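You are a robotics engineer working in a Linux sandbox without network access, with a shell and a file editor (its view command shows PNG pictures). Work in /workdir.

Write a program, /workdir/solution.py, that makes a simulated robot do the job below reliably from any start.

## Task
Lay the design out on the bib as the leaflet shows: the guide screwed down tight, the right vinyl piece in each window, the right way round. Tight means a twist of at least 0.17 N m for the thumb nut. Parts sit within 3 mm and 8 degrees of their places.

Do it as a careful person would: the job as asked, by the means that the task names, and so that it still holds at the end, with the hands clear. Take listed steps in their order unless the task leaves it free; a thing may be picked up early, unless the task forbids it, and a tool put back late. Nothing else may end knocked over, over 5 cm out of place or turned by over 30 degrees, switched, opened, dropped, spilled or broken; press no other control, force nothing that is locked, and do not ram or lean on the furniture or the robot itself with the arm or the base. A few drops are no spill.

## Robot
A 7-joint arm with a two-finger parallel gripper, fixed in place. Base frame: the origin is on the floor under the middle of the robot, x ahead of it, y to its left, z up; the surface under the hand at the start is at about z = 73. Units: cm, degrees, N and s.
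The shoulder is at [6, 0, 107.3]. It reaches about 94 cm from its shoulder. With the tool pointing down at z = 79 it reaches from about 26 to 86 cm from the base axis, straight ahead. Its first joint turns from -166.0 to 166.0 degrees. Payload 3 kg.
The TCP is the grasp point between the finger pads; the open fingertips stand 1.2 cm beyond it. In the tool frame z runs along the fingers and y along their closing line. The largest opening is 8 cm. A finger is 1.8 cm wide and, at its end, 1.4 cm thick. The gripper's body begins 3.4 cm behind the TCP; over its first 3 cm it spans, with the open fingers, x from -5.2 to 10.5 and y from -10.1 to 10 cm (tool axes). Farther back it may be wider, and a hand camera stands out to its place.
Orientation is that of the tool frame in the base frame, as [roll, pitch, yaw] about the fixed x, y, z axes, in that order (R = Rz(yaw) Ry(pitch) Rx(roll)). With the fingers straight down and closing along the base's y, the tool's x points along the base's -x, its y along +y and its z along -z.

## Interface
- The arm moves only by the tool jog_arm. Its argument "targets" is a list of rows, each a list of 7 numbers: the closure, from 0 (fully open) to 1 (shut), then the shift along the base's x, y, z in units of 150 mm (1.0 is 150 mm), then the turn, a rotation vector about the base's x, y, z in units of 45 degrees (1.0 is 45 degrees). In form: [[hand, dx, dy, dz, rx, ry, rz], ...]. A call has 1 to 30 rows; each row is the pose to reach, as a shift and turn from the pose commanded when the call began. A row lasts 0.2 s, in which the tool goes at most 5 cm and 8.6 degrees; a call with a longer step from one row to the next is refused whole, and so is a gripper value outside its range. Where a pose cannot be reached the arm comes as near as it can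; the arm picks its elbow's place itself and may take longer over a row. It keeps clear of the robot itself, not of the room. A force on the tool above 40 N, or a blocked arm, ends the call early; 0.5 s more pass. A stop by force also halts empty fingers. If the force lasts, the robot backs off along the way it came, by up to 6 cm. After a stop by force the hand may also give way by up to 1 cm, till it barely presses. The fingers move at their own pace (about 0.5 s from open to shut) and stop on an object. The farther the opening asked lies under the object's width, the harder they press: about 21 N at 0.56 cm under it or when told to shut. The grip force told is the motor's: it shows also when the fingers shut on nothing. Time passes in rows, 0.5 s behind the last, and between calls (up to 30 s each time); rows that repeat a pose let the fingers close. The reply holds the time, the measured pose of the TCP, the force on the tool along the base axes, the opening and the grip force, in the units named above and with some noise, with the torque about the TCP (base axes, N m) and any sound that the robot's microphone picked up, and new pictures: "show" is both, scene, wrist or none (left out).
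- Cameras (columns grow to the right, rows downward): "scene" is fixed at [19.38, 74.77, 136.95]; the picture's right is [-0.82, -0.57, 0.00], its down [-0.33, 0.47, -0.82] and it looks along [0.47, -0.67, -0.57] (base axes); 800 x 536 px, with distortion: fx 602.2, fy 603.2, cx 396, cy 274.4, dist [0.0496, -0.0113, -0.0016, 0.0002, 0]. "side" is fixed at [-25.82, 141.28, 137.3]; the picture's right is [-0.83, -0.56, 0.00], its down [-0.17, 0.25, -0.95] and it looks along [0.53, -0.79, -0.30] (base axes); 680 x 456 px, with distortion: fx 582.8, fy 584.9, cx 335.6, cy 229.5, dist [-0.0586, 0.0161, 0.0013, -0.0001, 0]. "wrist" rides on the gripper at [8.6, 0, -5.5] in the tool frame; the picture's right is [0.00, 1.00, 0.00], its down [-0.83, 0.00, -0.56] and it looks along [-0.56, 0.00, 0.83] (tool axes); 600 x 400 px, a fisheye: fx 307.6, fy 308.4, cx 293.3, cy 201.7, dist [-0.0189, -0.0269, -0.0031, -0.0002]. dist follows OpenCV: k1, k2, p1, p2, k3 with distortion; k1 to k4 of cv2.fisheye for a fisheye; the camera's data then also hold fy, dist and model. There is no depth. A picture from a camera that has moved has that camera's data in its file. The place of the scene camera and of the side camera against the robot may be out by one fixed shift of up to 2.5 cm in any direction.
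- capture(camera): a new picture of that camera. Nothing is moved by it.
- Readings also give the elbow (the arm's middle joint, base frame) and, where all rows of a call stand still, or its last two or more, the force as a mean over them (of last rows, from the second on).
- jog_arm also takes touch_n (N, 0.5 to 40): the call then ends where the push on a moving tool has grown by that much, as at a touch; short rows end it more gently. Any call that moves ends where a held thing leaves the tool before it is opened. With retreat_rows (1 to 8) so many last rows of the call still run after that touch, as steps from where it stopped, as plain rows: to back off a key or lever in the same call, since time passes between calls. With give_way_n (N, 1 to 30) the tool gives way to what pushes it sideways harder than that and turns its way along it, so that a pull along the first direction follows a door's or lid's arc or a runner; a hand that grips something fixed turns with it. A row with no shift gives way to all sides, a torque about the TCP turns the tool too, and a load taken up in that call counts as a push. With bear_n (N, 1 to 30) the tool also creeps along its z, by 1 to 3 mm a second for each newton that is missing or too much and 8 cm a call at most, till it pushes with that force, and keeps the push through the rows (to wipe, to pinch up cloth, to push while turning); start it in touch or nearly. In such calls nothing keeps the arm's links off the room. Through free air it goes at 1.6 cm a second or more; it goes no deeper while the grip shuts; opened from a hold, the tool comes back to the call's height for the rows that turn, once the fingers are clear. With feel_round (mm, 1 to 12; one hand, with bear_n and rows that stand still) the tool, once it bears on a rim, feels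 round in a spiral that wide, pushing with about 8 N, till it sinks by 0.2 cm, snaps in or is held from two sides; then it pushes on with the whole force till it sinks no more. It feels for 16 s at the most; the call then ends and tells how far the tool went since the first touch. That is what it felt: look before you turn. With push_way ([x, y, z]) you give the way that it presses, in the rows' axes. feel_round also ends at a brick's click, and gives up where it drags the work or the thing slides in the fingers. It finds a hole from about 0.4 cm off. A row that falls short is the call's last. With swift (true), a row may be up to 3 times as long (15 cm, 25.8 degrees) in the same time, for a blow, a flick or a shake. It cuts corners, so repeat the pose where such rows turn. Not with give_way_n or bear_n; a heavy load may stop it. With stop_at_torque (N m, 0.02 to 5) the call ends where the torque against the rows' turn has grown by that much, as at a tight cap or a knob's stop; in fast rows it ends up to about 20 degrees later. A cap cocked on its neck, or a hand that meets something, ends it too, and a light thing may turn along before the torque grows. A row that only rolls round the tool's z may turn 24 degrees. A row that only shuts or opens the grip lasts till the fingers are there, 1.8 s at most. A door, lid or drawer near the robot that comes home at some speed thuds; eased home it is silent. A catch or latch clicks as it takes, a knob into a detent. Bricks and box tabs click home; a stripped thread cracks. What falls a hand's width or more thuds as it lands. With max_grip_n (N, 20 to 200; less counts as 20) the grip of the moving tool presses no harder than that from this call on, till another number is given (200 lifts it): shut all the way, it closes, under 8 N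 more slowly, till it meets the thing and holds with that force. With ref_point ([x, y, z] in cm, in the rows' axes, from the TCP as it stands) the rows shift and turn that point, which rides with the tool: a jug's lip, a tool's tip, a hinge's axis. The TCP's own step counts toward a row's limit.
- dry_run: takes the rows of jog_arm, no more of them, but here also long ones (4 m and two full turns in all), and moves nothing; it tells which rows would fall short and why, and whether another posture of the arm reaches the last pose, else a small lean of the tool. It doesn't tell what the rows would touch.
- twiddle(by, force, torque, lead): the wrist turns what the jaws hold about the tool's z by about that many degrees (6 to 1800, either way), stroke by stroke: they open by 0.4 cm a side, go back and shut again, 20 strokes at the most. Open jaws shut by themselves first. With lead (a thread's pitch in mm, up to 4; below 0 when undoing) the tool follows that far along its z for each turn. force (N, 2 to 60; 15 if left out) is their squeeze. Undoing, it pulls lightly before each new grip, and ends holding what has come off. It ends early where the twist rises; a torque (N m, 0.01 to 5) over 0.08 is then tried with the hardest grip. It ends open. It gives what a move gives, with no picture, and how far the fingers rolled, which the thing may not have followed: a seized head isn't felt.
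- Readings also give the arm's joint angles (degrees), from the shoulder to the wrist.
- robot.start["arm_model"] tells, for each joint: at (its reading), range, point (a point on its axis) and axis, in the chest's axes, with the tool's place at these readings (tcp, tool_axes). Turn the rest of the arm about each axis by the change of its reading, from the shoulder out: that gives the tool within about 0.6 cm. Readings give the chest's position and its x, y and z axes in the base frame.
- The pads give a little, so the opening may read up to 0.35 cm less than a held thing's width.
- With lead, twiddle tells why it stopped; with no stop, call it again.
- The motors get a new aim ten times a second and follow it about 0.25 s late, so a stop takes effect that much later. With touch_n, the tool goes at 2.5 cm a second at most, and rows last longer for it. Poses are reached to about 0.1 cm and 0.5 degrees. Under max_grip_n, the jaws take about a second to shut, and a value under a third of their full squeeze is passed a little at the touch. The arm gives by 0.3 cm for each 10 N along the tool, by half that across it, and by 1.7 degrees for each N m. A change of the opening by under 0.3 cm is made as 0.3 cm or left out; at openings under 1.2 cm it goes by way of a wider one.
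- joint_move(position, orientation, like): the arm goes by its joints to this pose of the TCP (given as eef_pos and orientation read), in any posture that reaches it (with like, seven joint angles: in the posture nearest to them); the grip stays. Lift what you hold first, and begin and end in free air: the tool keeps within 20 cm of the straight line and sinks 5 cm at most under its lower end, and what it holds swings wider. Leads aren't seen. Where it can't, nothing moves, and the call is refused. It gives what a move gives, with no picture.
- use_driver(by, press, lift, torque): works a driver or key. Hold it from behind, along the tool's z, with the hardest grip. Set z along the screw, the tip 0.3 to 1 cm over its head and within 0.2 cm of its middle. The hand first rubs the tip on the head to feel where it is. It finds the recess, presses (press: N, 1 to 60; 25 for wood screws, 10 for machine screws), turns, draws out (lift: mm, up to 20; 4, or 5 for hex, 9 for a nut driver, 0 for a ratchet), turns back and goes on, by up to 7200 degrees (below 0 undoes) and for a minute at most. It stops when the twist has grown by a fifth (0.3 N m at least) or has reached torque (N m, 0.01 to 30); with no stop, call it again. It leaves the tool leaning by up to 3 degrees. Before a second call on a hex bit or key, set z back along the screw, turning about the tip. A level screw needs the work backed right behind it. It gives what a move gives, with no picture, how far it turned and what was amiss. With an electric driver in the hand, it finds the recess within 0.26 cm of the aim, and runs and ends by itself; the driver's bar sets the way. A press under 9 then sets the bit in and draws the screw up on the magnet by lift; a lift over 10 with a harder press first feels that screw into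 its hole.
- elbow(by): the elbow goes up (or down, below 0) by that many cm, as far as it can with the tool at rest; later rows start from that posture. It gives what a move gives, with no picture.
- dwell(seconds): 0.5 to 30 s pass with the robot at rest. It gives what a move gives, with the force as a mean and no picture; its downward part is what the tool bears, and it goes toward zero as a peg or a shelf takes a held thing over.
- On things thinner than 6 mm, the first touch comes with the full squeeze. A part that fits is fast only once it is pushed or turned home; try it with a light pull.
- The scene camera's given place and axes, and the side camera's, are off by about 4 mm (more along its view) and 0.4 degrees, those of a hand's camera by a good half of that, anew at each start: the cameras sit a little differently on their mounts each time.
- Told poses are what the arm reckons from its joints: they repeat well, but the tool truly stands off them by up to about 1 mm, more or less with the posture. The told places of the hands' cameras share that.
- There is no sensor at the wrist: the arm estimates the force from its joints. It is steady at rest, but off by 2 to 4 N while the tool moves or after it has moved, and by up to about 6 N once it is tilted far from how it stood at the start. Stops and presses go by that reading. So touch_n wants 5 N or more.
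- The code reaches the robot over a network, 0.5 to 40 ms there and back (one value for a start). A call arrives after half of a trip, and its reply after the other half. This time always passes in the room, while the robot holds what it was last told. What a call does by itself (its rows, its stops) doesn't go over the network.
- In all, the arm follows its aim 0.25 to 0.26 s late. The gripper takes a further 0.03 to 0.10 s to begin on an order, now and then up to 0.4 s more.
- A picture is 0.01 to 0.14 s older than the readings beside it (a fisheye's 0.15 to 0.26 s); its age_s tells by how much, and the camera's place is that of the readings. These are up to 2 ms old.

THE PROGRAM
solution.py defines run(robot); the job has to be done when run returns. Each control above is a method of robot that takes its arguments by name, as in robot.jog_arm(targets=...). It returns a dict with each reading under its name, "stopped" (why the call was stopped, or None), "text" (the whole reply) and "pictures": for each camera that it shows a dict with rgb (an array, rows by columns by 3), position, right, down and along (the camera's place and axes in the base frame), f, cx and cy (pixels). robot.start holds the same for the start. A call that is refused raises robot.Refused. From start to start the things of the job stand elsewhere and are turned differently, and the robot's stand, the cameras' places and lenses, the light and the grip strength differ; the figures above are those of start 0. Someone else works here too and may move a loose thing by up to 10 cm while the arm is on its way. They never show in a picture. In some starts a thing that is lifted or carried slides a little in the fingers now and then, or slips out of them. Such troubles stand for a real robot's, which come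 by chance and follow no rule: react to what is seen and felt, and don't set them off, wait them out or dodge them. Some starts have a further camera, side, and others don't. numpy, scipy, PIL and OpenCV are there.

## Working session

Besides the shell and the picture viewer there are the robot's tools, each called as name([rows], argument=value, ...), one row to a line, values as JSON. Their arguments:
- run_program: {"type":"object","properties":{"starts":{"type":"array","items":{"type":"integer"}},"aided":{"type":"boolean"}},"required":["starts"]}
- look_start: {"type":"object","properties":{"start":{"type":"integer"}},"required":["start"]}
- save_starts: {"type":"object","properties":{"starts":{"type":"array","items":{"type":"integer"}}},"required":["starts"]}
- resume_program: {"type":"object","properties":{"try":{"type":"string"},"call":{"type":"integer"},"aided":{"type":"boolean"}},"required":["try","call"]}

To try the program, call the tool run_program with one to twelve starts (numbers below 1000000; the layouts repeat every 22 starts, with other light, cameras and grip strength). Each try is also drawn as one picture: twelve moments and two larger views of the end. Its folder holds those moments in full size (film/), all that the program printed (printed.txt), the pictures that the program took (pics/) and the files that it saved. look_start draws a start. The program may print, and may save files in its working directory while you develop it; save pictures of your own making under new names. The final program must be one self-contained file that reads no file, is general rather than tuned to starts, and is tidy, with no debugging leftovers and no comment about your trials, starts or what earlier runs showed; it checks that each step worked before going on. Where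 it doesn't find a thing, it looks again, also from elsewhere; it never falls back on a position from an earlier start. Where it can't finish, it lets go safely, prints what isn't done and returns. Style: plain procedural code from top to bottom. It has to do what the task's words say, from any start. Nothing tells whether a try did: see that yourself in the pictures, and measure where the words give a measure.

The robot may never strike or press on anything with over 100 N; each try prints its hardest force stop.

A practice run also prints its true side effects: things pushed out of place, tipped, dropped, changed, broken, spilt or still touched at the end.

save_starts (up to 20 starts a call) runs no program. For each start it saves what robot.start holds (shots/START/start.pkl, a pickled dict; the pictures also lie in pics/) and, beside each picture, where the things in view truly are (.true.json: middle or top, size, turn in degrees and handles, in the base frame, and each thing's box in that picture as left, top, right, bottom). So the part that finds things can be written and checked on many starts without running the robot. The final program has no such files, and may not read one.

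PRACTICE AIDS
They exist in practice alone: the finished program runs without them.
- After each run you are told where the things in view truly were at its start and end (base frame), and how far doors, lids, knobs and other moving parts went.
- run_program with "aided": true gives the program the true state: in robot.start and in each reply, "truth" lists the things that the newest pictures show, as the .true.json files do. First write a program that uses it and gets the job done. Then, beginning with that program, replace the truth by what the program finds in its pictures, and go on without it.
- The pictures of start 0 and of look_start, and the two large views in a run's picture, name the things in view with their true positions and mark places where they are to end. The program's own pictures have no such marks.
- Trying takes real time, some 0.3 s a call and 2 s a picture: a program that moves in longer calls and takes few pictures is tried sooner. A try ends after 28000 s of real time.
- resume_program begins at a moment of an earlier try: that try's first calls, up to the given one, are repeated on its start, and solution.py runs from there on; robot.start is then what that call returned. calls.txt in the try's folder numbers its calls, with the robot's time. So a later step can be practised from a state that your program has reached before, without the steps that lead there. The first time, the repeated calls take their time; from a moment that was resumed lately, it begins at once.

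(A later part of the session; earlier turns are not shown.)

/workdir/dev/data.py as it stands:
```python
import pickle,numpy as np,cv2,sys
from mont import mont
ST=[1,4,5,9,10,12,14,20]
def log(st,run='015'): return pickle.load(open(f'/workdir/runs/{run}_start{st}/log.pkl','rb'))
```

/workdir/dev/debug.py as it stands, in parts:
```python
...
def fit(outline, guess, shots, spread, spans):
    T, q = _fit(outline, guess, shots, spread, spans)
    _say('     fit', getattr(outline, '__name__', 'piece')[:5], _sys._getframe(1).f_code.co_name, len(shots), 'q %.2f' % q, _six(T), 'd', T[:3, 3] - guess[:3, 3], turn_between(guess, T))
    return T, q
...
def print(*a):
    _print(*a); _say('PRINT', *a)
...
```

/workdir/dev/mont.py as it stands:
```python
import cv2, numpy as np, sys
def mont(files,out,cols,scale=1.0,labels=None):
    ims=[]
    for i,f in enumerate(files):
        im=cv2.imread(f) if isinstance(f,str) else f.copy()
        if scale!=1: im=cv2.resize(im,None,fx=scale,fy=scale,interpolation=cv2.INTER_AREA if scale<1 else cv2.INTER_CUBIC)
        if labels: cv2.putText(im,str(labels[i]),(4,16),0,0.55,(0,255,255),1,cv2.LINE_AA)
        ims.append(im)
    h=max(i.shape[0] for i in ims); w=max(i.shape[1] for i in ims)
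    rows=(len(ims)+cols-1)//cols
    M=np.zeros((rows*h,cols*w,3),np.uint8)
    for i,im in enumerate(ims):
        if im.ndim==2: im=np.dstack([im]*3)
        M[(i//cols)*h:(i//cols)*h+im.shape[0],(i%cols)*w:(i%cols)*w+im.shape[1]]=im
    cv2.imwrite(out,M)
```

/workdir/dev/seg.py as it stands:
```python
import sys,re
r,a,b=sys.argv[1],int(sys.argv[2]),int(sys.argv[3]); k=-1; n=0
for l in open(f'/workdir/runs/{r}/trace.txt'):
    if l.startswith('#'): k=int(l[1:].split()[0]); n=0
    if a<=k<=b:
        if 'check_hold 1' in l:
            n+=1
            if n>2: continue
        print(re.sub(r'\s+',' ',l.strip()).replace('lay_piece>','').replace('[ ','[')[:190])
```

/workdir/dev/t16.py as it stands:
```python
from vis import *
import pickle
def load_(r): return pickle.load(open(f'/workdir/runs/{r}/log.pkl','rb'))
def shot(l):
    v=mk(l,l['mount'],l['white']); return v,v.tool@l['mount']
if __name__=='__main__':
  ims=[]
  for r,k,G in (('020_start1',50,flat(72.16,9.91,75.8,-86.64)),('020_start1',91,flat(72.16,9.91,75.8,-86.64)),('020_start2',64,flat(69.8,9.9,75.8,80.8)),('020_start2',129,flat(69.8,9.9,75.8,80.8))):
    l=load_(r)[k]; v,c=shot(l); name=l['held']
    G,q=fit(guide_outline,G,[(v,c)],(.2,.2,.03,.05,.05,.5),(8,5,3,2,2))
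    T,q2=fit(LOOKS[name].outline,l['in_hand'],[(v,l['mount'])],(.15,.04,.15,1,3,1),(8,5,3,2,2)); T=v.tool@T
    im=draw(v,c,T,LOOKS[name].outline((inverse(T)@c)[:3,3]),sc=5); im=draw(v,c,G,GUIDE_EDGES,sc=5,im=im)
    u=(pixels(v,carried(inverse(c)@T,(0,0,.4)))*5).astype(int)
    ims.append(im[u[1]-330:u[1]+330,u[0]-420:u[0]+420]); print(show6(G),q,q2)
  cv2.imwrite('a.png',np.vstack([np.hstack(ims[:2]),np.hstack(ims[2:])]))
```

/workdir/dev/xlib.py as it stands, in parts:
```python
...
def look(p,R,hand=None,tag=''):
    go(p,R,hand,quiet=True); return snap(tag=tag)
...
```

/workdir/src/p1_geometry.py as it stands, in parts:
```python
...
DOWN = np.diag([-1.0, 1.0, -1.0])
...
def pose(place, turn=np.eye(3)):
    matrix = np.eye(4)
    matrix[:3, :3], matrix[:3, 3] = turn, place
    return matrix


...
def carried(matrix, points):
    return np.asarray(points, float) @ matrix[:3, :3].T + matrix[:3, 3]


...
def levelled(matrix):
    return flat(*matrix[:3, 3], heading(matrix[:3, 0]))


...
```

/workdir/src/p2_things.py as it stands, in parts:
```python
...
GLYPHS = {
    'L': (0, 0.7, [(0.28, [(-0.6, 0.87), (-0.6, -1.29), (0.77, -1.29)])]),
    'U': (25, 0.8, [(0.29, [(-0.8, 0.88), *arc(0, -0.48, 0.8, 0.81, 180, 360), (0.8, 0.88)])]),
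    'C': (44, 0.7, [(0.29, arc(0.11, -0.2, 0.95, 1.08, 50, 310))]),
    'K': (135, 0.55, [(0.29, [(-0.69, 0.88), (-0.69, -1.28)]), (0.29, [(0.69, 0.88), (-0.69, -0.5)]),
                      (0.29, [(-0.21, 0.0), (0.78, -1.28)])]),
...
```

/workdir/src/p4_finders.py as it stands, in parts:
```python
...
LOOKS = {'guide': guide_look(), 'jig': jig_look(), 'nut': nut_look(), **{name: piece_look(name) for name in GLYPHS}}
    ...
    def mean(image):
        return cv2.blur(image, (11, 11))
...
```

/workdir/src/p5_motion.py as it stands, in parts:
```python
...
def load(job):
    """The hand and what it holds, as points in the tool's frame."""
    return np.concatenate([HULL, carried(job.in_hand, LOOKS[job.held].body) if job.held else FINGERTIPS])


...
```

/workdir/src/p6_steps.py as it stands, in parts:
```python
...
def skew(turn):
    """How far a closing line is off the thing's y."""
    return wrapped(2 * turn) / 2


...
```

```bash
cd /workdir; python dev/seg.py 041_start203 58 82 | cut -c1-190; cat dev/pics.py; python dev/digest.py '041_start21*' | cut -c1-220
```

```text
#58 call 276 inspect>look_at [69.85 2.28 83.06 180. -3.9 -80.3 ] w 8.01 q3 -0.6
#59 call 278 inspect>look_at [72.95 -0.2 83.1 -180. -4.3 179.7 ] w 8.01 q3 -16.9
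fit guide remeasure_guide 2 q 0.96 [62.92 -0.92 75.85 -0.03 0.01 -160.14] d [0.03 -0.01 0.01] [0.03 -0. 0.08]
fit piece measure 3 q 0.91 [70.34 -0.23 75.43 -0.22 -0.2 -160.63] d [0. 0.03 -0.02] [0.14 0.26 -0.5 ]
LIES L True
== lay_piece ('U',) call 278 clock 854.4
#60 call 282 pick_up>find>look_at [53.64 -36.13 83.5 -179.9 -10.1 142.6 ] w 8.01 q3 -31.2
fit piece measure 1 q 0.98 [51.51 -34.62 73.11 -0.19 -0.45 99.45] d [0.06 -0.06 -0.19] [0.48 -0.11 -0.55]
RESEMBLES U True
PLAN U (180, 0, 0)
#61 call 286 pick_up [49.83 -34.81 81.25 179.9 -0.2 99.5 ] w 0.81 q3 -36.1
fit piece measure 1 q 0.96 [51.5 -34.58 73.09 0.04 -0.41 99.38] d [-0.01 0.04 -0.02] [-0.08 0.22 -0.07]
fit piece pick_up 2 q 0.99 [51.53 -34.64 73. -0.5 0.23 99.58] d [0.02 -0.02 -0.12] [-0.62 -0.42 0.14]
#62 call 289 pick_up [49.85 -34.88 77.57 179.9 -0.2 99.5 ] w 0.81 q3 -32.0
fit piece measure 1 q 0.98 [51.52 -34.64 73.09 -0.1 -0.17 99.38] d [-0.01 0. 0.1 ] [0.33 0.46 -0.2 ]
fit piece pick_up 2 q 0.97 [51.47 -34.51 73.23 0.67 -1.25 98.95] d [-0.06 0.13 0.23] [1.27 1.39 -0.63]
creep DOWN [0.02 0.02 -0.01] [0.21 -0.07 0.05] [-0.6, -1.45, 1.21]
#63 call 294 pick_up>check_hold [49.79 -34.78 76.8 -179.8 0. 99. ] w 0.03 q3 -32.4
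fit piece check_hold 1 q 0.93 [0.03 1.7 2.09 -179.88 0.24 0.07] d [0.02 -0.03 0.04] [0.32 0.24 0.01]
fit piece check_hold 1 q 1.00 [-0.1 1.75 2.22 -179.99 -0.26 -0.04] d [-0.11 0.01 0.17] [0.21 -0.26 -0.09]
#64 call 298 put>check_hold [67.55 -3.09 79.87 -180. 0.6 -160.4 ] w 0.03 q3 -13.9
fit piece check_hold 1 q 0.99 [0.03 1.71 2.1 -179.76 0.64 0.27] d [-0. 0.01 0.01] [0.12 0.4 0.19]
fit piece check_hold 1 q 1.00 [-0.05 1.73 2.18 -179.83 0.42 0.21] d [-0.08 0.03 0.09] [0.05 0.18 0.15]
creep [0.02 0.03 -0.02] [-0.33 -0.08 -0.03] [-1.92, -0.86, 1.79]
#65 call 300 put>check_hold [67.57 -3.06 78.38 -179.9 0.6 -159.9 ] w 0.03 q3 -13.1
fit piece check_hold 1 q 0.96 [0.03 1.7 2.1 -179.74 0.46 0.19] d [-0. 0. 0.01] [0.14 0.22 0.12]
fit piece check_hold 1 q 1.00 [-0.09 1.74 2.21 -179.82 -0.24 0.05] d [-0.13 0.04 0.12] [0.07 -0.47 -0.02]
fit guide remeasure_guide 1 q 0.94 [62.91 -0.91 75.85 0.03 -0.01 -160.17] d [-0.01 0. -0. ] [-0.03 -0. -0.03]
creep [-0.06 -0.05 -0.01] [0.15 0.01 0.08] [-2.02, 0.06, 1.52]
!! call 302 put>creep>creep stopped in row 5: the force on the tool changed by as much a [0.06 0.02 0.48] None w 0.03 [-17.9 21.9]
creep DOWN STOP [0.06 0.02 0.48] [0.15 0.01 0.08] None
creep [-0.03 -0.02 -0.05] [0. 0. 0.] [-1.46, -0.68, -0.95]
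creep [0.03 -0.01 0.05] [0.15 0.01 0.08] [-1.16, -0.59, 0.52]
#66 call 305 put>check_hold [67.57 -3.09 78.44 179.6 0.5 -159.9 ] w 0.03 q3 -12.7
fit piece check_hold 1 q 0.94 [0.03 1.7 2.1 -179.73 0.4 0.18] d [-0. 0. 0.01] [0.15 0.17 0.11]
fit piece check_hold 1 q 1.00 [-0.09 1.74 2.21 -179.82 -0.29 0.07] d [-0.13 0.04 0.12] [0.07 -0.52 0. ]
fit guide remeasure_guide 1 q 0.94 [62.89 -0.93 75.84 0.02 -0. -160.19] d [-0.02 -0.02 -0.02] [-0.02 -0. -0.02]
creep [0.03 -0.02 0.05] [0.16 -0.04 0.11] [-0.42, -0.62, 0.74]
!! call 307 put>creep>creep stopped in row 5: the force on the tool changed by as much a [0.05 0.01 0.5 ] None w 0.03 [-17.9 21.9]
creep DOWN STOP [0.05 0.01 0.5 ] [-0.15 -0.37 0.11] None
creep [-0.01 -0.01 -0.05] [-0.13 0.06 -0. ] [-1.24, -0.45, -0.97]
creep [-0.03 -0.02 0.03] [0.16 -0.04 -0.39] [-0.41, -0.54, 0.86]
#67 call 310 put>check_hold [67.49 -3.13 78.41 179.6 0.5 -160.4 ] w 0.03 q3 -12.7
fit piece check_hold 1 q 0.97 [0.03 1.7 2.1 -179.78 0.32 0.21] d [-0. 0. 0.01] [0.1 0.09 0.14]
fit piece check_hold 1 q 1.00 [-0.09 1.74 2.21 -179.84 -0.45 0.09] d [-0.13 0.04 0.12] [0.04 -0.69 0.02]
fit guide remeasure_guide 1 q 0.93 [62.88 -0.92 75.86 0.02 -0.01 -160.16] d [-0.01 0.01 0.02] [-0.02 0. 0.02]
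creep [0.02 0. 0.02] [-0.03 0.33 0.05] [-1.0, -0.63, 1.1]
!! call 312 put>creep>creep stopped in row 5: the force on the tool changed by as much a [0.08 0.01 0.51] None w 0.03 [-17.8 21.9]
creep DOWN STOP [0.08 0.01 0.51] [0.03 0.14 0.05] None
creep [0.04 0.05 -0.1 ] [0. 0. 0.] [-2.01, 0.41, -1.51]
creep [-0.03 -0.02 0.09] [0.03 0.14 0.05] [-2.31, 0.55, -0.45]
#68 call 315 put>check_hold [67.49 -3.11 78.49 179.7 0.2 -159.9 ] w 0.03 q3 -12.8
fit piece check_hold 1 q 0.96 [0.03 1.7 2.1 -179.76 0.31 0.21] d [-0.01 0. 0. ] [0.12 0.07 0.14]
fit piece check_hold 1 q 1.00 [-0.08 1.74 2.2 -179.79 -0.41 0.11] d [-0.12 0.04 0.1 ] [0.09 -0.64 0.04]
fit guide remeasure_guide 1 q 0.94 [62.88 -0.89 75.85 0.01 0.01 -160.17] d [-0. 0.03 -0.01] [-0.01 -0.01 -0. ]
creep [-0.04 -0.01 -0.04] [0.02 0.12 0.06] [-1.71, 0.69, 0.6]
!! call 317 put>creep>creep stopped in row 5: the force on the tool changed by as much a [0.1 -0.08 0.51] None w 0.03 [-17.8 21.9]
creep DOWN STOP [0.1 -0.08 0.51] [0.09 -0.06 0.06] None
creep [-0.03 -0.01 0.01] [-0.03 0.09 -0. ] [-1.83, -0.88, -2.37]
creep [0.03 -0.06 -0.03] [0.09 -0.06 0.06] [-0.97, 0.03, 0.04]
#69 call 320 put>check_hold [67.55 -3.12 78.36 179.7 0.4 -159.9 ] w 0.03 q3 -12.5
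fit piece check_hold 1 q 0.90 [0.03 1.71 2.09 -179.78 0.18 0.2 ] d [-0.01 0. 0. ] [0.1 -0.06 0.13]
fit piece check_hold 1 q 0.97 [-0.1 1.74 2.2 -179.75 -0.85 0.04] d [-0.13 0.04 0.11] [0.13 -1.08 -0.03]
fit guide remeasure_guide 1 q 0.94 [62.87 -0.91 75.87 -0.01 0.04 -160.18] d [-0.01 -0.02 0.02] [0.02 -0.03 -0.01]
creep [0. 0.01 0.01] [0.15 -0.18 0.08] [-1.11, -0.54, -0.2]
!! call 322 put>creep>creep stopped in row 4: the force on the tool changed by as much a [0.03 0.02 0.48] None w 0.03 [-17.8 22. ]
creep DOWN STOP [0.03 0.02 0.48] [-0.01 -0.03 0.08] None
creep [-0.06 0. -0.03] [0. 0. 0.] [-1.58, -0.92, -0.07]
creep [0.03 -0.01 0.04] [-0.01 -0.03 0.08] [-2.19, -1.42, 1.52]
#70 call 325 put>check_hold [67.54 -3.09 78.44 179.8 0.2 -159.9 ] w 0.03 q3 -12.6
fit piece check_hold 1 q 0.96 [0.03 1.7 2.09 -179.77 0.23 0.22] d [-0.01 0. 0. ] [0.11 -0.01 0.15]
fit piece check_hold 1 q 1.00 [-0.09 1.74 2.2 -179.8 -0.58 0.13] d [-0.12 0.04 0.1 ] [0.09 -0.81 0.06]
fit guide remeasure_guide 1 q 0.94 [62.9 -0.91 75.84 -0.01 0.01 -160.18] d [0.03 0.01 -0.03] [0.01 -0. 0. ]
creep [-0.01 0.07 -0.05] [-0.03 0.02 -0.44] [-1.79, -1.29, 1.63]
!! call 327 put>creep>creep stopped in row 5: the force on the tool changed by as much a [0.07 -0.05 0.51] None w 0.03 [-17.9 21.9]
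creep DOWN STOP [0.07 -0.05 0.51] [-0.02 -0.3 0.16] None
creep [0.01 0.01 -0.05] [0. 0. 0.] [-1.07, -1.3, -1.17]
creep [0.03 0.06 0.02] [-0.02 -0.3 0.16] [-0.45, -0.61, 0.45]
#71 call 330 put>check_hold [67.56 -3.02 78.39 179.9 0.5 -159.8 ] w 0.03 q3 -12.3
fit piece check_hold 1 q 0.94 [0.02 1.7 2.09 -179.78 0.19 0.21] d [-0.01 0. -0. ] [0.11 -0.04 0.14]
fit piece check_hold 1 q 1.00 [-0.1 1.74 2.2 -179.79 -0.73 0.11] d [-0.14 0.04 0.11] [0.09 -0.96 0.04]
fit guide remeasure_guide 1 q 0.94 [62.89 -0.91 75.85 0. 0.01 -160.18] d [-0.01 -0.01 0.01] [-0. -0.01 0. ]
creep [-0.02 -0.1 0.02] [0.16 0.37 -0.33] [-1.21, -0.8, 0.29]
!! call 332 put>creep>creep stopped in row 5: the force on the tool changed by as much a [0.1 -0.04 0.5 ] None w 0.03 [-17.7 22. ]
creep DOWN STOP [0.1 -0.04 0.5 ] [-0.27 -0.21 0.17] None
creep [-0.03 0.01 -0.03] [0. 0. 0.] [-0.65, -0.68, -0.16]
PRINT Mishap: the U does not go down into its place.
POSTURE elbow [-0.6, 32.8, -36.5, 122.9, 34.3, 35.0, 19.0]
creep DOWN [0.05 -0.01 0.06] [0.21 -0.07 -0.2 ] [-0.73, 0.11, 1.19]
#72 call 345 pick_up>find>look_at [52.92 -33.82 83.52 -180. -4.8 -157. ] w 7.95 q3 -1.7
fit piece measure 1 q 0.99 [51.53 -34.65 73.07 -0.44 -0.1 99. ] d [-0.05 -0.01 -0.23] [0.17 -0.42 -1. ]
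RESEMBLES U True
PLAN U (180, 0, 0)
#73 call 349 pick_up [49.77 -34.97 81.1 -179.9 0. 99.4 ] w 0.87 q3 -15.8
fit piece measure 1 q 0.96 [51.53 -34.63 73.13 0.21 -0.2 98.64] d [0.01 0.02 0.05] [0.01 0.65 -0.36]
fit piece pick_up 2 q 0.97 [51.53 -34.65 73.08 -0.45 0.08 99.01] d [0.01 -0. 0.01] [-0.17 -0.04 0.01]
#74 call 352 pick_up [49.76 -34.94 77.6 -179.9 0. 99.4 ] w 0.87 q3 -13.9
fit piece measure 1 q 0.98 [51.53 -34.64 73.09 -0.11 -0.07 98.86] d [-0. 0.01 0.01] [0.1 0.36 -0.16]
fit piece pick_up 2 q 0.97 [51.54 -34.66 73.07 -0.2 0.08 98.87] d [0.01 -0. -0.01] [-0.04 0.25 -0.14]
creep DOWN [-0.03 0.01 0.03] [-0.02 0.1 0.03] [-0.98, -0.74, 1.69]
#75 call 357 pick_up>check_hold [49.84 -34.91 76.59 179.9 0.2 98.9 ] w 0.03 q3 -13.3
fit piece check_hold 1 q 1.00 [0. 1.75 2.1 179.93 -0.39 -0.03] d [0.02 0.02 0.02] [0.03 -0.39 -0.06]
fit piece check_hold 1 q 1.00 [0.02 1.75 2.08 -180. -0.41 0. ] d [0.04 0.01 -0. ] [0.11 -0.41 -0.03]
#76 call 361 put>check_hold [67.58 -3.14 79.81 -180. -0.2 -160.1 ] w 0.03 q3 6.1
fit piece check_hold 1 q 1.00 [0. 1.75 2.09 179.94 -0.46 -0.02] d [0. -0. -0.] [0.01 -0.07 0.01]
fit piece check_hold 1 q 1.00 [0.03 1.74 2.07 -179.97 -0.29 0.11] d [0.03 -0.01 -0.03] [0.11 0.1 0.14]
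creep [0.05 -0.03 -0.06] [0.15 -0.23 0.1 ] [-1.01, -0.95, 2.64]
#77 call 363 put>check_hold [67.59 -3.15 78.33 -180. -0.2 -160.1 ] w 0.03 q3 5.8
fit piece check_hold 1 q 0.97 [0. 1.75 2.09 179.96 -0.56 -0.07] d [0. -0. -0.] [0.03 -0.17 -0.04]
fit piece check_hold 1 q 0.98 [0. 1.75 2.09 -179.98 -0.7 -0.08] d [0. -0. -0.] [0.1 -0.31 -0.05]
fit guide remeasure_guide 1 q 0.94 [62.88 -0.92 75.86 -0.01 -0.02 -160.15] d [-0.02 -0.01 0.01] [0.01 0.02 0.03]
creep [0.04 0.04 0.03] [-0.07 0.02 0.12] [-0.42, -1.22, 1.34]
creep DOWN [-0.01 0.02 -0.01] [-0.07 0.02 0.12] [-1.12, -0.4, 2.18]
#78 call 368 lay_piece [67.47 -3.14 80.01 -179.9 -0.6 -160.1 ] w 0.64 q3 5.9
#79 call 372 inspect>look_at [64.77 -0.01 83.04 179.9 -4. -36.8 ] w 8.01 q3 27.3
POSTURE joint_move [-22.6, 12.9, 22.9, 123.8, -6.9, 44.6, -40.1]
#80 call 378 inspect>look_at [68.71 0.27 83.09 -179.9 -3.7 -136.5 ] w 8.01 q3 -0.7
fit guide remeasure_guide 2 q 0.96 [62.89 -0.91 75.84 0.02 0.03 -160.2 ] d [0.01 0.01 -0.01] [-0.01 -0.04 -0.05]
fit piece measure 3 q 0.87 [66.88 -1.48 75.43 0.03 -0.04 -160.11] d [-0.04 -0. -0.01] [-0.04 0.02 0.09]
LIES U True
== lay_piece ('C',) call 378 clock 1037.0
#81 call 382 pick_up>find>look_at [72.24 -37.86 83.45 -179.6 -9.9 150.4 ] w 8.01 q3 -13.7
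fit piece measure 1 q 0.98 [76.97 -40.62 73.65 -0.03 -0.11 -5.5 ] d [-0.24 0.09 0.35] [-0.05 -0.11 4.5 ]
RESEMBLES C True
PLAN C (165, -9, 0)
#82 call 386 pick_up [76.93 -38.94 81.88 -179.6 -8.8 -20.5 ] w 1.4 q3 13.9
fit piece measure 1 q 1.00 [77.01 -40.64 73.62 -0.41 -0.13 -5.45] d [0.04 -0.01 -0.03] [-0.37 0.02 0.05]
fit piece pick_up 2 q 0.99 [77. -40.64 73.61 -0.29 -0.15 -5.52] d [0.03 -0.01 -0.04] [-0.26 -0.01 -0.02]
import sys,pickle,cv2,numpy as np
sys.path.insert(0,'/workdir/dev')
from mont import mont
L=pickle.load(open(f'/workdir/runs/{sys.argv[1]}/log.pkl','rb'))
ks=[int(a) for a in sys.argv[2:]]
mont([L[k]['pic']['rgb'][...,::-1] for k in ks],'/workdir/dev/a.png',min(3,len(ks)),1 if len(ks)>2 else 1.5,[f"{k} {L[k]['tag']}" for k in ks])
##### 041_start210
  plans flower:215/-36r3
  [seat_guide  #21] creep DOWN STOP [-0.04 -0.    0.68] [0.2  0.   0.19] None
  [fasten 10.2 -5.8 #43] creep DOWN STOP [ 0.04 -0.02  0.37] [ 0.05 -0.3  -0.27] None
  [K #80] PRINT Mishap: the K is no longer where it was.
  minq ji.seat_gu=0.74 ji.remeasu=0.71 nu.find_st=0.16 pi.measure=0.02 pi.check_h=0.35
  END clock 1327.3 mou snaps #127
##### 041_start211
  plans nut:10/12 nut:20/12 Y:0/9
  [seat_guide  #21] creep DOWN STOP [0.02 0.05 0.69] [ 0.1   0.2  -0.31] None
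  [fasten 10.2 -5.8 #44] PRINT Mishap: the nut is not in the fingers.
  [fasten 10.2 -5.8 #48] PRINT Mishap: the nut is no longer where it was.
  [C #84] creep DOWN STOP [-0.03 -0.06  0.46] [ 0.01 -0.09 -0.16] None
  [C #85] creep DOWN STOP [0.04 0.01 0.47] [0.08 0.08 0.38] None
  [K #95] creep DOWN STOP [ 0.03 -0.02  0.46] [-0.03 -0.28 -0.15] None
  [review  #137] LIES C False
  minq ji.seat_gu=0.61 ji.remeasu=0.71 nu.find_st=0.17 nu.measure=0.02 pi.measure=0.74
  END clock 1409.7 mou snaps #139
```

```bash
cd /workdir/dev; cat vis.py | head -40; cat > t41.py <<'E'
from t16 import *
import re,sys
from multiprocessing import Pool
def one(r):
    L=load_(r); T=open(f'/workdir/runs/{r}/trace.txt').read().split('\n'); out=[]
    # pose after the first measure of each pick_up, from the trace
    idx={int(l.split()[0][1:]):i for i,l in enumerate(T) if l.startswith('#')}
    for k,l in enumerate(L):
        if not(l['tag'].endswith('pick_up>check_hold') and l['held'] in GLYPHS): continue
        name=l['held']; look=LOOKS[name]
        plan=[x for x in T[idx[k-3]:idx[k-2]] if 'PLAN' in x]
        if not plan: continue
        turn,pitch,roll=eval(plan[-1].split(name+' ',1)[1])
        line=[x for x in T[idx[k-1]:idx[k]] if 'fit piece pick_up' in x][0]
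        v=np.array(re.search(r'\[(.*?)\]',line).group(1).split(),float)
        A=pose(v[:3],Rotation.from_euler('xyz',v[3:],degrees=True).as_matrix())
        s0,s1,s2=(shot(L[k-j]) for j in (3,2,1))
        sp=(5,3,2,2); F=levelled(A)
        c={'A':fit(look.outline,A,[s1,s2],(.3,.3,.3,1,1,3),sp)[0],
           'B':fit(look.outline,F,[s2],(.3,.3,.3,.3,.3,3),sp)[0],
           'B1':fit(look.outline,F,[s2],(.3,.3,.3,1,1,3),sp)[0],
           'C':fit(look.outline,F,[s0,s1,s2],(.3,.3,.3,.3,.3,3),sp)[0],
           'D':fit(look.outline,F,[s1,s2],(.3,.3,.3,.3,.3,3),sp)[0],
           'E':fit(look.outline,F,[s0,s2],(.3,.3,.3,.3,.3,3),sp)[0]}
        tool=shot(l)[0].tool; g0=l['in_hand']
        hs=[L[j] for j in range(k,min(k+3,len(L))) if L[j]['held']==name and 'check_hold' in L[j]['tag']]
        lo=[fit(look.outline,g0,[(shot(h)[0],h['mount'])],(0.2,0.04,0.2,0.3,3,0.3),(8,5,3,2,2)) for h in hs]
        lo=[carried(a,look.grip) for a,q in lo if q>.8]
        if not lo: continue
        lo=np.mean(lo,0)-carried(g0,look.grip)
        d={m:tool[:3,:3].T@(carried(X,look.grip)-carried(A,look.grip)) for m,X in c.items()}
        nxt=[j for j in range(k+1,len(L)) if 'check_hold' not in L[j]['tag']]
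        out.append((r,k,name,skew(turn),pitch,lo,d,(nxt[0]-k-3) if nxt else 0))
    return out
if __name__=='__main__':
    rs=[r.split('/')[-1] for r in sorted(glob.glob('/workdir/runs/034_*')+glob.glob('/workdir/runs/041_*'))]
    with Pool(8) as p: res=sum(p.map(one,rs),[])
    pickle.dump(res,open('t41.pkl','wb'))
E
nproc; time OMP_NUM_THREADS=1 python t41.py; python - <<'E'
import pickle,numpy as np
np.set_printoptions(suppress=True,precision=3,linewidth=200)
res=[r for r in pickle.load(open('t41.pkl','rb')) if r[3]==0]
print(len(res))
for m in res[0][6]:
    e=np.array([r[5]-r[6][m] for r in res])[:,::2]
    print(m,'mean',e.mean(0),'sd',e.std(0),'max',abs(e-e.mean(0)).max(0))
for r in res:
    if r[7]>0: print(r[0][-3:],r[1:5],'blocks',r[7],'loose',r[5],{m:v[::2].round(2).tolist() for m,v in r[6].items() if m in 'BCE'})
E
```

```text
import sys,glob
sys.path.insert(0,'/workdir/dev')
from data import *
for f in sorted(glob.glob('/workdir/src/p[1-4]_*.py')): exec(compile(open(f).read(),f,'exec'))
np.set_printoptions(suppress=True,linewidth=180,precision=3)
a_=np.radians(34.2)
M0=pose([8.56,0,-5.56],np.array([[0,1,0],[-np.cos(a_),0,-np.sin(a_)],[-np.sin(a_),0,np.cos(a_)]]).T)
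def toolof(l): r=l['read'];return pose(r['eef_pos'],Rotation.from_euler('xyz',r['orientation'],degrees=True).as_matrix())
def mk(l,mount=M0,white=np.ones(3,np.float32)): return make_view(l['pic'],toolof(l),l['read']['grip_width'],mount,white)
def tp(t): return flat(*t['centre'][:2],t['foot_top_z'][0],t['yaw'])
def draw(view,cam,T,edges,sc=2,im=None):
    if im is None:
        im=np.clip(view.rgb[...,::-1]*(1.3*(.6+.4*view.sight[...,None])),0,255).astype(np.uint8); im=cv2.resize(im,None,fx=sc,fy=sc,interpolation=cv2.INTER_CUBIC)
    for u in pixels(view,carried(inverse(cam)@T,edges[:,0])): cv2.circle(im,tuple(np.rint(((u+.5)*sc-.5)*8).astype(int)),8,(0,0,255),-1,cv2.LINE_AA,3)
    return im
def show6(T): return np.r_[T[:3,3],Rotation.from_matrix(T[:3,:3]).as_euler('xyz',degrees=True)].round(2)
2multiprocessing.pool.RemoteTraceback: 
"""
Traceback (most recent call last):
  File "/workdir/dev/t41.py", line 33, in one
    out.append((r,k,name,skew(turn),pitch,lo,d,(nxt[0]-k-3) if nxt else 0))
                         ^^^^
NameError: name 'skew' is not defined
"""

The above exception was the direct cause of the following exception:

Traceback (most recent call last):
  File "/workdir/dev/t41.py", line 37, in <module>
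    with Pool(8) as p: res=sum(p.map(one,rs),[])
                               ~~~~~^^^^^^^^
NameError: name 'skew' is not defined

real	0m3.970s
user	0m4.837s
sys	0m1.805s
Traceback (most recent call last):
  File "<stdin>", line 3, in <module>
FileNotFoundError: [Errno 2] No such file or directory: 't41.pkl'
```

```bash
cd /workdir/dev; sed -i 's/skew(turn),pitch/wrapped(2*turn)\/2,pitch/; s/Pool(8)/Pool(2)/' t41.py; time OMP_NUM_THREADS=1 python t41.py; cat > t41b.py <<'E'
import pickle,numpy as np
np.set_printoptions(suppress=True,precision=3,linewidth=200)
res=[r for r in pickle.load(open('t41.pkl','rb')) if r[3]==0]
print(len(res))
for m in res[0][6]:
    e=np.array([r[5]-r[6][m] for r in res])[:,::2]
    print(m,'mean',e.mean(0),'sd',e.std(0),'max',abs(e-e.mean(0)).max(0))
for r in res:
    if r[7]>0: print(r[0][-3:],r[1:5],'blocks',r[7],'loose',r[5],{m:v[::2].round(2).tolist() for m,v in r[6].items() if m in 'BCE'})
E
python t41b.py
```

```text
180
A mean [-0.002  0.006] sd [0.04  0.058] max [0.144 0.251]
B mean [-0.009  0.01 ] sd [0.034 0.04 ] max [0.132 0.303]
B1 mean [-0.009  0.011] sd [0.036 0.043] max [0.127 0.312]
C mean [ 0.01  -0.011] sd [0.033 0.043] max [0.098 0.263]
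D mean [-0.001  0.004] sd [0.037 0.05 ] max [0.119 0.265]
E mean [ 0.012 -0.013] sd [0.034 0.043] max [0.113 0.254]
122 (78, 'C', 0.0, 0) blocks 1 loose [-0.05   0.018  0.08 ] {'B': [-0.03, 0.04], 'C': [-0.07, 0.09], 'E': [-0.08, 0.1]}
122 (128, 'diamond', 0.0, 0) blocks 1 loose [-0.033  0.016  0.058] {'B': [-0.02, 0.03], 'C': [-0.04, 0.06], 'E': [-0.04, 0.05]}
139 (54, 'L', 0.0, 0) blocks 1 loose [-0.032  0.029 -0.244] {'B': [-0.03, 0.05], 'C': [-0.02, 0.03], 'E': [-0.02, 0.02]}
148 (73, 'U', 0.0, 0) blocks 2 loose [ 0.134  0.022 -0.151] {'B': [0.11, -0.13], 'C': [0.08, -0.12], 'E': [0.09, -0.1]}
149 (117, 'diamond', 0.0, 0) blocks 1 loose [-0.03   0.012  0.103] {'B': [-0.05, 0.07], 'C': [-0.06, 0.08], 'E': [-0.06, 0.07]}
152 (81, 'K', 0.0, 0) blocks 1 loose [-0.003  0.003  0.025] {'B': [-0.01, 0.02], 'C': [-0.01, 0.02], 'E': [-0.01, 0.02]}
152 (118, 'diamond', 0.0, 0) blocks 1 loose [-0.078  0.003  0.114] {'B': [-0.04, 0.04], 'C': [-0.06, 0.09], 'E': [-0.07, 0.09]}
200 (63, 'U', 0.0, 0) blocks 2 loose [-0.067  0.009  0.005] {'B': [-0.01, 0.02], 'C': [-0.01, 0.01], 'E': [-0.01, 0.01]}
200 (119, 'diamond', 0.0, 0) blocks 2 loose [-0.033  0.015  0.043] {'B': [0.0, 0.0], 'C': [-0.06, 0.08], 'E': [-0.06, 0.09]}
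202 (117, 'diamond', 0.0, 0) blocks 2 loose [-0.104  0.002  0.147] {'B': [-0.07, 0.09], 'C': [-0.07, 0.09], 'E': [-0.1, 0.12]}
203 (63, 'U', 0.0, 0) blocks 6 loose [-0.101  0.012  0.151] {'B': [-0.13, 0.16], 'C': [-0.11, 0.15], 'E': [-0.11, 0.14]}
204 (108, 'heart', 0.0, 0) blocks 1 loose [-0.036  0.011  0.043] {'B': [-0.05, 0.06], 'C': [-0.02, 0.02], 'E': [-0.02, 0.02]}
205 (72, 'C', 0.0, 6) blocks 1 loose [-0.086  0.013  0.067] {'B': [0.0, 0.0], 'C': [-0.01, 0.01], 'E': [-0.01, 0.01]}
205 (91, 'Y', 0.0, 0) blocks 1 loose [-0.095  0.012  0.122] {'B': [-0.04, 0.06], 'C': [-0.05, 0.06], 'E': [-0.05, 0.06]}
208 (60, 'L', 0.0, 0) blocks 1 loose [-0.05   0.02   0.034] {'B': [-0.01, 0.01], 'C': [-0.04, 0.06], 'E': [-0.05, 0.06]}
211 (82, 'C', 0.0, 0) blocks 2 loose [-0.055 -0.002  0.087] {'B': [-0.02, 0.03], 'C': [-0.05, 0.06], 'E': [-0.05, 0.05]}
211 (93, 'K', 0.0, 0) blocks 1 loose [0.009 0.014 0.042] {'B': [-0.03, 0.05], 'C': [-0.03, 0.06], 'E': [-0.03, 0.05]}
real	0m16.275s
user	0m30.714s
sys	0m0.730s
```

```bash
cd /workdir/dev; cat > t41c.py <<'E'
import pickle,numpy as np
np.set_printoptions(suppress=True,precision=3,linewidth=200)
res=[r for r in pickle.load(open('t41.pkl','rb')) if r[3]==0]
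b=np.array([r[7]>0 for r in res])
est={m:np.array([r[6][m][0] for r in res]) for m in 'BCE'}
est['loose']=np.array([r[5][0] for r in res]); est['C+l']=(est['C']+est['loose'])/2; est['BCl']=(est['C']+est['loose']+est['B'])/3
bins=[-1,-.08,-.06,-.04,-.02,0,.02,.04,.06,.08,1]
print(bins)
for m,e in est.items():
    i=np.digitize(e,bins)
    print('%6s'%m,' '.join('%2d/%-3d'%(b[i==k].sum(),(i==k).sum()) for k in range(1,len(bins))))
for n in 'L U C K Y flower heart diamond'.split():
    s=np.array([r[2]==n for r in res]); print(n,b[s].sum(),s.sum(),'loose',np.mean([r[5] for r in res if r[2]==n],0),'C',np.mean([r[6]['C'] for r in res if r[2]==n],0))
E
python t41c.py
```

```text
[-1, -0.08, -0.06, -0.04, -0.02, 0, 0.02, 0.04, 0.06, 0.08, 1]
     B  1/1    1/2    3/15   5/20   4/38   2/43   0/33   0/12   0/11   1/5  
     C  1/2    3/5    4/23   3/43   5/49   0/28   0/20   0/8    0/1    1/1  
     E  2/3    4/7    4/36   2/34   4/43   0/24   0/20   0/10   0/2    1/1  
 loose  4/6    2/6    3/15   5/29   1/30   1/45   0/27   0/14   0/4    1/4  
   C+l  2/2    3/8    5/14   4/31   2/53   0/37   0/25   0/8    0/1    1/1  
   BCl  2/2    1/3    3/13   8/30   2/46   0/40   0/36   0/5    0/4    1/1  
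L 2 23 loose [ 0.008  0.014 -0.031] C [-0.004  0.     0.007]
U 3 25 loose [ 0.005  0.014 -0.007] C [-0.005 -0.001  0.007]
C 3 22 loose [-0.015  0.013  0.026] C [-0.024  0.002  0.032]
K 2 22 loose [ 0.022  0.01  -0.01 ] C [-0.002  0.001  0.004]
Y 1 22 loose [-0.009  0.009  0.013] C [-0.01  -0.001  0.013]
flower 0 19 loose [-0.006  0.012  0.001] C [-0.003  0.     0.004]
heart 1 23 loose [0.002 0.013 0.015] C [-0.023  0.001  0.035]
diamond 5 24 loose [-0.019  0.009  0.039] C [-0.02  -0.002  0.029]
```

```bash
cd /workdir/dev; cat > t41d.py <<'E'
import pickle,numpy as np,re
np.set_printoptions(suppress=True,precision=3,linewidth=200)
res=[r for r in pickle.load(open('t41.pkl','rb')) if r[3]==0 and r[7]==0]
rows=[]
vec=lambda s:[np.array(x.split(),float) for x in re.findall(r'\[([-\d\. e]+)\]',s)]
for r in res:
    T=open(f'/workdir/runs/{r[0]}/trace.txt').read().split('\n')
    idx={int(l.split()[0][1:]):i for i,l in enumerate(T) if l.startswith('#')}
    i=idx[r[1]+2]
    if 'put>check_hold' not in T[i]: continue
    yaw=np.radians(vec(T[i])[0][5]); 
    from scipy.spatial.transform import Rotation
    R=Rotation.from_euler('xyz',vec(T[i])[0][3:],degrees=True).as_matrix()
    seg=T[i:i+22]
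    dn=[l for l in seg if 'creep DOWN' in l]; ms=[l for l in seg if 'fit piece measure 3' in l]; up=[l for l in seg if l.startswith('  creep  ')]
    if not dn or not ms: continue
    g=[l for l in seg if 'remeasure_guide' in l]
    rows.append(np.r_[(R.T@vec(dn[0])[0])[:2],(R.T@vec(ms[0])[1])[:2],r[5][0],r[6]['C'][0],(R.T@vec(g[0])[1]),(R.T@vec(g[1])[1])])
rows=np.array(rows); print(len(rows)); print('exec xy, final xy, loose, C, guide upd 1, guide upd 2'); print(rows.mean(0)); print(rows.std(0))
A=np.c_[rows[:,[0,4,5,9]],np.ones(len(rows))]; c=np.linalg.lstsq(A,rows[:,2],rcond=None)[0]; print(c,(rows[:,2]-A@c).std())
print(np.sort(rows[:,2]).round(2)); print(np.sort(rows[:,3]).round(2))
E
python t41d.py
```

```text
162
exec xy, final xy, loose, C, guide upd 1, guide upd 2
[-0.001 -0.    -0.013  0.003  0.003 -0.009  0.002  0.009 -0.003 -0.003 -0.007  0.003]
[0.033 0.034 0.046 0.036 0.034 0.028 0.018 0.02  0.016 0.015 0.016 0.017]
[ 0.81   0.409  0.688 -0.478 -0.009] 0.026120715910088306
[-0.09 -0.09 -0.09 -0.09 -0.09 -0.09 -0.09 -0.09 -0.08 -0.08 -0.08 -0.08 -0.08 -0.08 -0.08 -0.08 -0.08 -0.08 -0.08 -0.08 -0.07 -0.07 -0.07 -0.07 -0.07 -0.06 -0.06 -0.06 -0.06 -0.06 -0.06 -0.06 -0.06
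 -0.05 -0.05 -0.05 -0.05 -0.05 -0.05 -0.05 -0.05 -0.05 -0.05 -0.05 -0.05 -0.05 -0.05 -0.05 -0.04 -0.04 -0.04 -0.04 -0.04 -0.04 -0.04 -0.04 -0.04 -0.04 -0.03 -0.03 -0.03 -0.03 -0.03 -0.03 -0.03 -0.03
 -0.03 -0.03 -0.03 -0.03 -0.03 -0.03 -0.03 -0.03 -0.02 -0.02 -0.02 -0.02 -0.02 -0.02 -0.02 -0.02 -0.02 -0.02 -0.02 -0.02 -0.02 -0.02 -0.01 -0.01 -0.01 -0.01 -0.01 -0.01 -0.01 -0.01 -0.01 -0.   -0.
 -0.   -0.    0.    0.    0.01  0.01  0.01  0.01  0.01  0.02  0.02  0.02  0.02  0.02  0.02  0.02  0.02  0.02  0.02  0.03  0.03  0.03  0.03  0.03  0.03  0.03  0.03  0.03  0.03  0.03  0.03  0.03  0.03
  0.04  0.04  0.04  0.04  0.04  0.04  0.04  0.04  0.04  0.05  0.05  0.05  0.05  0.05  0.05  0.05  0.05  0.05  0.06  0.06  0.06  0.06  0.06  0.06  0.06  0.07  0.08  0.09  0.09  0.09]
[-0.08 -0.08 -0.08 -0.06 -0.06 -0.06 -0.06 -0.06 -0.06 -0.06 -0.06 -0.05 -0.05 -0.05 -0.05 -0.04 -0.04 -0.04 -0.04 -0.04 -0.04 -0.04 -0.04 -0.04 -0.04 -0.04 -0.04 -0.04 -0.04 -0.04 -0.03 -0.03 -0.03
 -0.03 -0.03 -0.03 -0.03 -0.03 -0.03 -0.03 -0.03 -0.03 -0.02 -0.02 -0.02 -0.02 -0.02 -0.02 -0.02 -0.02 -0.02 -0.01 -0.01 -0.01 -0.01 -0.01 -0.01 -0.01 -0.01 -0.01 -0.01 -0.01 -0.   -0.   -0.   -0.
 -0.   -0.   -0.   -0.   -0.   -0.   -0.    0.    0.    0.    0.    0.    0.    0.    0.    0.    0.01  0.01  0.01  0.01  0.01  0.01  0.01  0.01  0.01  0.01  0.01  0.01  0.01  0.01  0.01  0.01  0.01
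  0.01  0.01  0.02  0.02  0.02  0.02  0.02  0.02  0.02  0.02  0.02  0.02  0.02  0.02  0.02  0.03  0.03  0.03  0.03  0.03  0.03  0.03  0.03  0.03  0.03  0.03  0.03  0.03  0.03  0.03  0.04  0.04  0.04
  0.04  0.04  0.04  0.04  0.04  0.04  0.04  0.04  0.04  0.04  0.05  0.05  0.05  0.05  0.05  0.05  0.05  0.05  0.05  0.05  0.06  0.06  0.06  0.06  0.07  0.07  0.08  0.08  0.08  0.09]
```

```bash
cd /workdir; python dev/seg.py 041_start211 41 53 | cut -c1-190; python dev/seg.py 041_start211 136 140 | cut -c1-190
```

```text
#41 call 185 fasten>pick_up>find>look_at [76.36 29.49 83.37 179.9 -9.8 -157.5 ] w 8.0 q3 7.8
fit nut_o measure 1 q 1.00 [81.72 31.38 73.48 0.75 -1. -0.01] d [-0.07 0. 0.18] [0.75 -1. 0. ]
PLAN nut (10, 12, 0)
#42 call 189 fasten>pick_up [81.44 31.35 81.26 179.9 12.2 -169.8 ] w 3.31 q3 4.1
fit nut_o measure 1 q 0.88 [81.63 31.36 73.53 0.12 -0.97 -0.02] d [-0.09 -0.02 0.06] [-0.63 0.04 -0.03]
fit nut_o pick_up 2 q 0.92 [81.72 31.38 73.46 0.6 -1.19 -0.04] d [-0. 0. -0.02] [-0.15 -0.18 -0.04]
#43 call 192 fasten>pick_up [81.45 31.3 77.72 179.9 12.2 -169.8 ] w 3.31 q3 3.8
fit nut_o measure 1 q 0.91 [81.65 31.37 73.51 1.04 -1.34 -0.03] d [-0.07 -0.02 0.06] [0.44 -0.15 0.02]
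fit nut_o pick_up 2 q 0.92 [81.66 31.37 73.5 0.64 -1.37 -0.05] d [-0.06 -0.02 0.05] [0.04 -0.19 -0.01]
creep DOWN [0. 0.06 -0.04] [-0.13 0.18 -0.07] [-1.08, 0.67, 2.51]
#44 call 197 fasten>pick_up>check_hold [81.33 31.35 76.68 -179.9 11.8 -170.1 ] w 2.38 q3 3.5
fit nut_o check_hold 1 q 0.82 [0.1 0. 1.71 178.05 -11.44 -169.86] d [-0.02 0. -0.03] [0.02 -0.19 -0. ]
fit nut_o check_hold 1 q 0.86 [0.07 0. 1.72 178.18 -10.83 -169.89] d [-0.05 0. -0.02] [-0.01 -0.82 0. ]
PRINT Mishap: the nut is not in the fingers.
#45 call 203 fasten>find_stud>inspect>look_at [53.83 12.35 83.26 179.9 -4. -22. ] w 8.0 q3 32.7
POSTURE joint_move [-17.5, 13.9, 32.5, 124.1, -10.8, 44.4, -37.5]
#46 call 209 fasten>find_stud>inspect>look_at [57.75 14.1 83.37 -179.7 -4.1 -121.9 ] w 8.0 q3 0.5
fit guide remeasure_guide 2 q 0.99 [65.69 4.25 75.79 -0.02 -0.03 171.03] d [0.01 0.01 -0. ] [0.02 0.02 0.04]
fit jig_o remeasure_jig 2 q 0.75 [65.87 5.56 73.07 -0.01 -0.01 171.18] d [0.05 -0.01 0.01] [0. -0. -0.02]
fit nut_o find_stud 2 q 0.22 [56.44 11.56 76.06 -0.19 -0.68 171.03] d [-0.05 -0. -0.04] [0.29 0.64 -0. ]
#47 call 213 fasten>pick_up>find>look_at [78.29 31.84 84.26 -179.8 -4.8 -97.7 ] w 8.0 q3 5.7
fit nut_o measure 1 q 0.91 [81.52 31.4 73.55 1.22 0.05 0. ] d [-0.09 -0.02 0.25] [1.22 0.05 0. ]
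PLAN nut (20, 12, 0)
#48 call 217 fasten>pick_up [81.25 31.35 81.38 180. 12. -159.8 ] w 3.35 q3 -1.4
fit nut_o measure 1 q 0.02 [81.58 31.32 73.54 1.3 0.13 0.01] d [0.06 -0.08 -0. ] [0.08 0.08 0. ]
PRINT Mishap: the nut is no longer where it was.
#49 call 222 fasten>find_stud>inspect>look_at [57.26 14.3 83.32 179.9 -4.1 -112.1 ] w 7.96 q3 3.6
#50 call 224 fasten>find_stud>inspect>look_at [59.01 10.33 83.33 -179.8 -4. 147.8 ] w 7.96 q3 -9.9
fit guide remeasure_guide 2 q 0.97 [65.66 4.24 75.77 0.01 -0.08 170.93] d [-0.02 -0.01 -0.02] [-0. 0.08 -0.1 ]
fit jig_o remeasure_jig 2 q 0.80 [65.81 5.57 73.07 -0.01 -0.01 171.21] d [-0.06 0.01 -0. ] [0. -0. 0.03]
fit nut_o find_stud 2 q 0.21 [56.43 11.51 76.16 0.58 -0.11 170.93] d [0.01 -0.06 0.07] [-0.55 0.2 0. ]
#51 call 228 fasten>pick_up>find>look_at [79.43 29.04 83.79 180. -5.2 142.5 ] w 7.96 q3 -6.5
fit nut_o measure 1 q 0.98 [74.27 35.65 73.58 1.26 -1.07 -0.01] d [-0.05 0.05 0.28] [1.26 -1.07 -0. ]
PLAN nut (110, 0, 0)
#52 call 232 fasten>pick_up [74.2 35.63 81.2 -179.8 0.2 -70.2 ] w 3.35 q3 12.1
fit nut_o measure 1 q 1.00 [74.24 35.6 73.57 0.81 -0.06 0.03] d [-0.04 -0.05 -0.01] [-0.46 1.01 0.04]
fit nut_o pick_up 2 q 0.99 [74.26 35.65 73.53 1.4 -0.75 0.07] d [-0.02 -0. -0.05] [0.14 0.32 0.09]
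#53 call 235 fasten>pick_up [74.23 35.6 77.69 -179.8 0.2 -70.2 ] w 3.35 q3 11.7
fit nut_o measure 1 q 0.95 [74.24 35.61 73.56 1.43 0.07 0.12] d [-0.01 -0.03 0.02] [0.02 0.82 0.05]
fit nut_o pick_up 2 q 0.96 [74.23 35.63 73.54 1.36 -0.02 0.23] d [-0.02 -0.02 0.01] [-0.04 0.74 0.16]
creep DOWN [0.02 -0.05 -0.01] [-0.07 0.19 0.07] [-1.74, 1.11, 1.95]
#136 call 582 review>inspect>look_at [64.99 5.82 86.08 179.9 -3.9 -76. ] w 7.96 q3 -2.2
#137 call 584 review>inspect>look_at [67.31 4.6 86.01 179.7 -3.8 -176. ] w 7.96 q3 -17.5
fit guide remeasure_guide 2 q 0.96 [65.63 4.28 75.78 -0.03 -0.05 170.97] d [0.01 -0.01 0.01] [0.04 0.04 -0.02]
fit piece measure 2 q 0.83 [72.49 1.24 75.37 0.14 2.16 170.88] d [0.05 -0.04 -0.01] [-0.47 -2.11 -0.09]
LIES L True
fit piece measure 2 q 0.78 [68.92 1.85 75.38 0.15 0.14 170.84] d [0.04 0.01 -0. ] [-0.17 -0.12 -0.13]
LIES U True
fit piece measure 2 q 0.80 [65.27 2.47 75.41 -3.62 -4.04 172.35] d [-0.05 0.06 0.03] [4.17 3.47 1.25]
LIES C False
fit piece measure 2 q 0.84 [61.77 2.98 75.4 -0.74 -1.12 170.81] d [0. 0. 0.02] [0.91 0.98 -0.17]
LIES K True
fit piece measure 2 q 0.74 [58.18 3.54 75.41 -0.73 -0.51 171.3 ] d [-0.04 0.01 0.03] [0.8 0.39 0.32]
LIES Y True
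fit piece measure 2 q 0.84 [69.72 6.8 75.39 -0.73 0.48 171.37] d [0.05 0.02 0.01] [0.65 -0.58 0.4 ]
LIES flower True
fit piece measure 2 q 0.87 [66.35 8.48 75.36 -0.3 0.15 170.6 ] d [0.05 -0.05 -0.02] [0.27 -0.2 -0.37]
LIES heart True
fit piece measure 2 q 0.88 [62.53 7.88 75.4 0.26 -0.62 171.2 ] d [-0.03 -0.03 0.02] [-0.16 0.66 0.23]
LIES diamond True
#138 call 588 review>inspect>look_at [64.47 5. 82.91 179.7 -3.9 -77.9 ] w 7.96 q3 -1.5
#139 call 590 review>inspect>look_at [68.11 2.75 82.89 179.7 -3.9 -177.9 ] w 7.96 q3 -18.7
fit guide remeasure_guide 2 q 0.96 [65.61 4.27 75.77 -0.06 -0.06 170.96] d [-0.01 -0.02 -0.01] [0.07 0.05 -0.02]
fit piece measure 2 q 0.88 [65.25 2.45 75.34 -0.72 0.46 171.27] d [-0.06 0.06 -0.03] [0.64 -0.57 0.32]
LIES C True
PRINT Done.
== withdraw () call 590 clock 1401.6
END clock 1409.7 mount [8.83 -0.27 -5.79 -34.44 0.44 89.83]
```

```bash
cd /workdir; grep -l "not in the fingers" runs/*/trace.txt; for f in $(grep -l "not in the fingers" runs/*/trace.txt); do echo $f; n=$(grep -n "not in the fingers" $f | cut -d: -f1); for k in $n; do sed -n "$((k-5)),$((k+3))p" $f | grep -E "^#|TEXT|!!|PRINT" | cut -c1-200; done; done; cat runs/041_start211/calls.txt | sed -n 194,202p; ls runs/041_start211
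```

```text
runs/034_start122/trace.txt
runs/034_start139/trace.txt
runs/034_start146/trace.txt
runs/034_start151/trace.txt
runs/041_start208/trace.txt
runs/041_start211/trace.txt
runs/034_start122/trace.txt
#124 call 504 lay_piece>pick_up>check_hold [  78.77  -24.99   77.06 -179.9     0.1    79.1 ] w 0.02 q3 -29.3
PRINT Mishap: the diamond is not in the fingers.
#125 call 513 lay_piece>pick_up>find>look_at [  81.17  -24.49   85.11 -179.9    -4.9  -139.1 ] w 7.99 q3 0.7
runs/034_start139/trace.txt
#100 call 413 lay_piece>pick_up [  71.81  -24.85   78.15 -179.8     0.2  -155.3 ] w 0.9 q3 -15.3
PRINT Mishap: the flower is not in the fingers.
#101 call 422 lay_piece>pick_up>find>look_at [  73.78  -25.32   84.59  179.8    -5.   -141.7 ] w 8.0 q3 -15.3
runs/034_start146/trace.txt
#31 call 119 fasten>pick_up [  73.75   30.2    77.68 -179.9    -0.1  -119.7 ] w 3.3 q3 10.5
PRINT Mishap: the nut is not in the fingers.
#32 call 128 fasten>find_stud>inspect>look_at [ 45.93  -0.7   83.88 180.    -4.1  -37.9 ] w 8.0 q3 22.4
#33 call 130 fasten>find_stud>inspect>look_at [  49.37   -0.41   83.9  -179.7    -3.8  -137.8 ] w 8.0 q3 11.6
runs/034_start151/trace.txt
#31 call 113 fasten>pick_up [  69.65   29.22   77.67  179.9     0.   -120.3 ] w 3.3 q3 -5.4
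PRINT Mishap: the nut is not in the fingers.
#32 call 122 fasten>find_stud>inspect>look_at [  61.69   15.41   83.84 -179.8    -4.1   -21.  ] w 8.01 q3 9.4
#33 call 124 fasten>find_stud>inspect>look_at [  65.29   16.62   83.81 -180.     -4.1  -121.  ] w 8.01 q3 -8.7
runs/041_start208/trace.txt
PRINT Mishap: the nut is not in the fingers.
#45 call 198 fasten>find_stud>inspect>look_at [ 61.62   2.08  83.57 179.8   -4.   -34.  ] w 8.0 q3 24.5
#46 call 200 fasten>find_stud>inspect>look_at [  65.59    2.8    83.61  179.9    -4.   -134.2 ] w 8.0 q3 7.2
runs/041_start211/trace.txt
#44 call 197 fasten>pick_up>check_hold [  81.33   31.35   76.68 -179.9    11.8  -170.1 ] w 2.38 q3 3.5
PRINT Mishap: the nut is not in the fingers.
#45 call 203 fasten>find_stud>inspect>look_at [ 53.83  12.35  83.26 179.9   -4.   -22.  ] w 8.0 q3 32.7
#46 call 209 fasten>find_stud>inspect>look_at [  57.75   14.1    83.37 -179.7    -4.1  -121.9 ] w 8.0 q3 0.5
194 517.0 s jog_arm
195 518.7 s jog_arm
196 520.2 s jog_arm
197 520.2 s capture
198 521.5 s jog_arm
199 523.0 s jog_arm
200 524.9 s jog_arm
201 530.4 s jog_arm
202 531.9 s jog_arm
calls.txt
film
film.png
log.pkl
pics
printed.txt
solution.py
trace.txt
```

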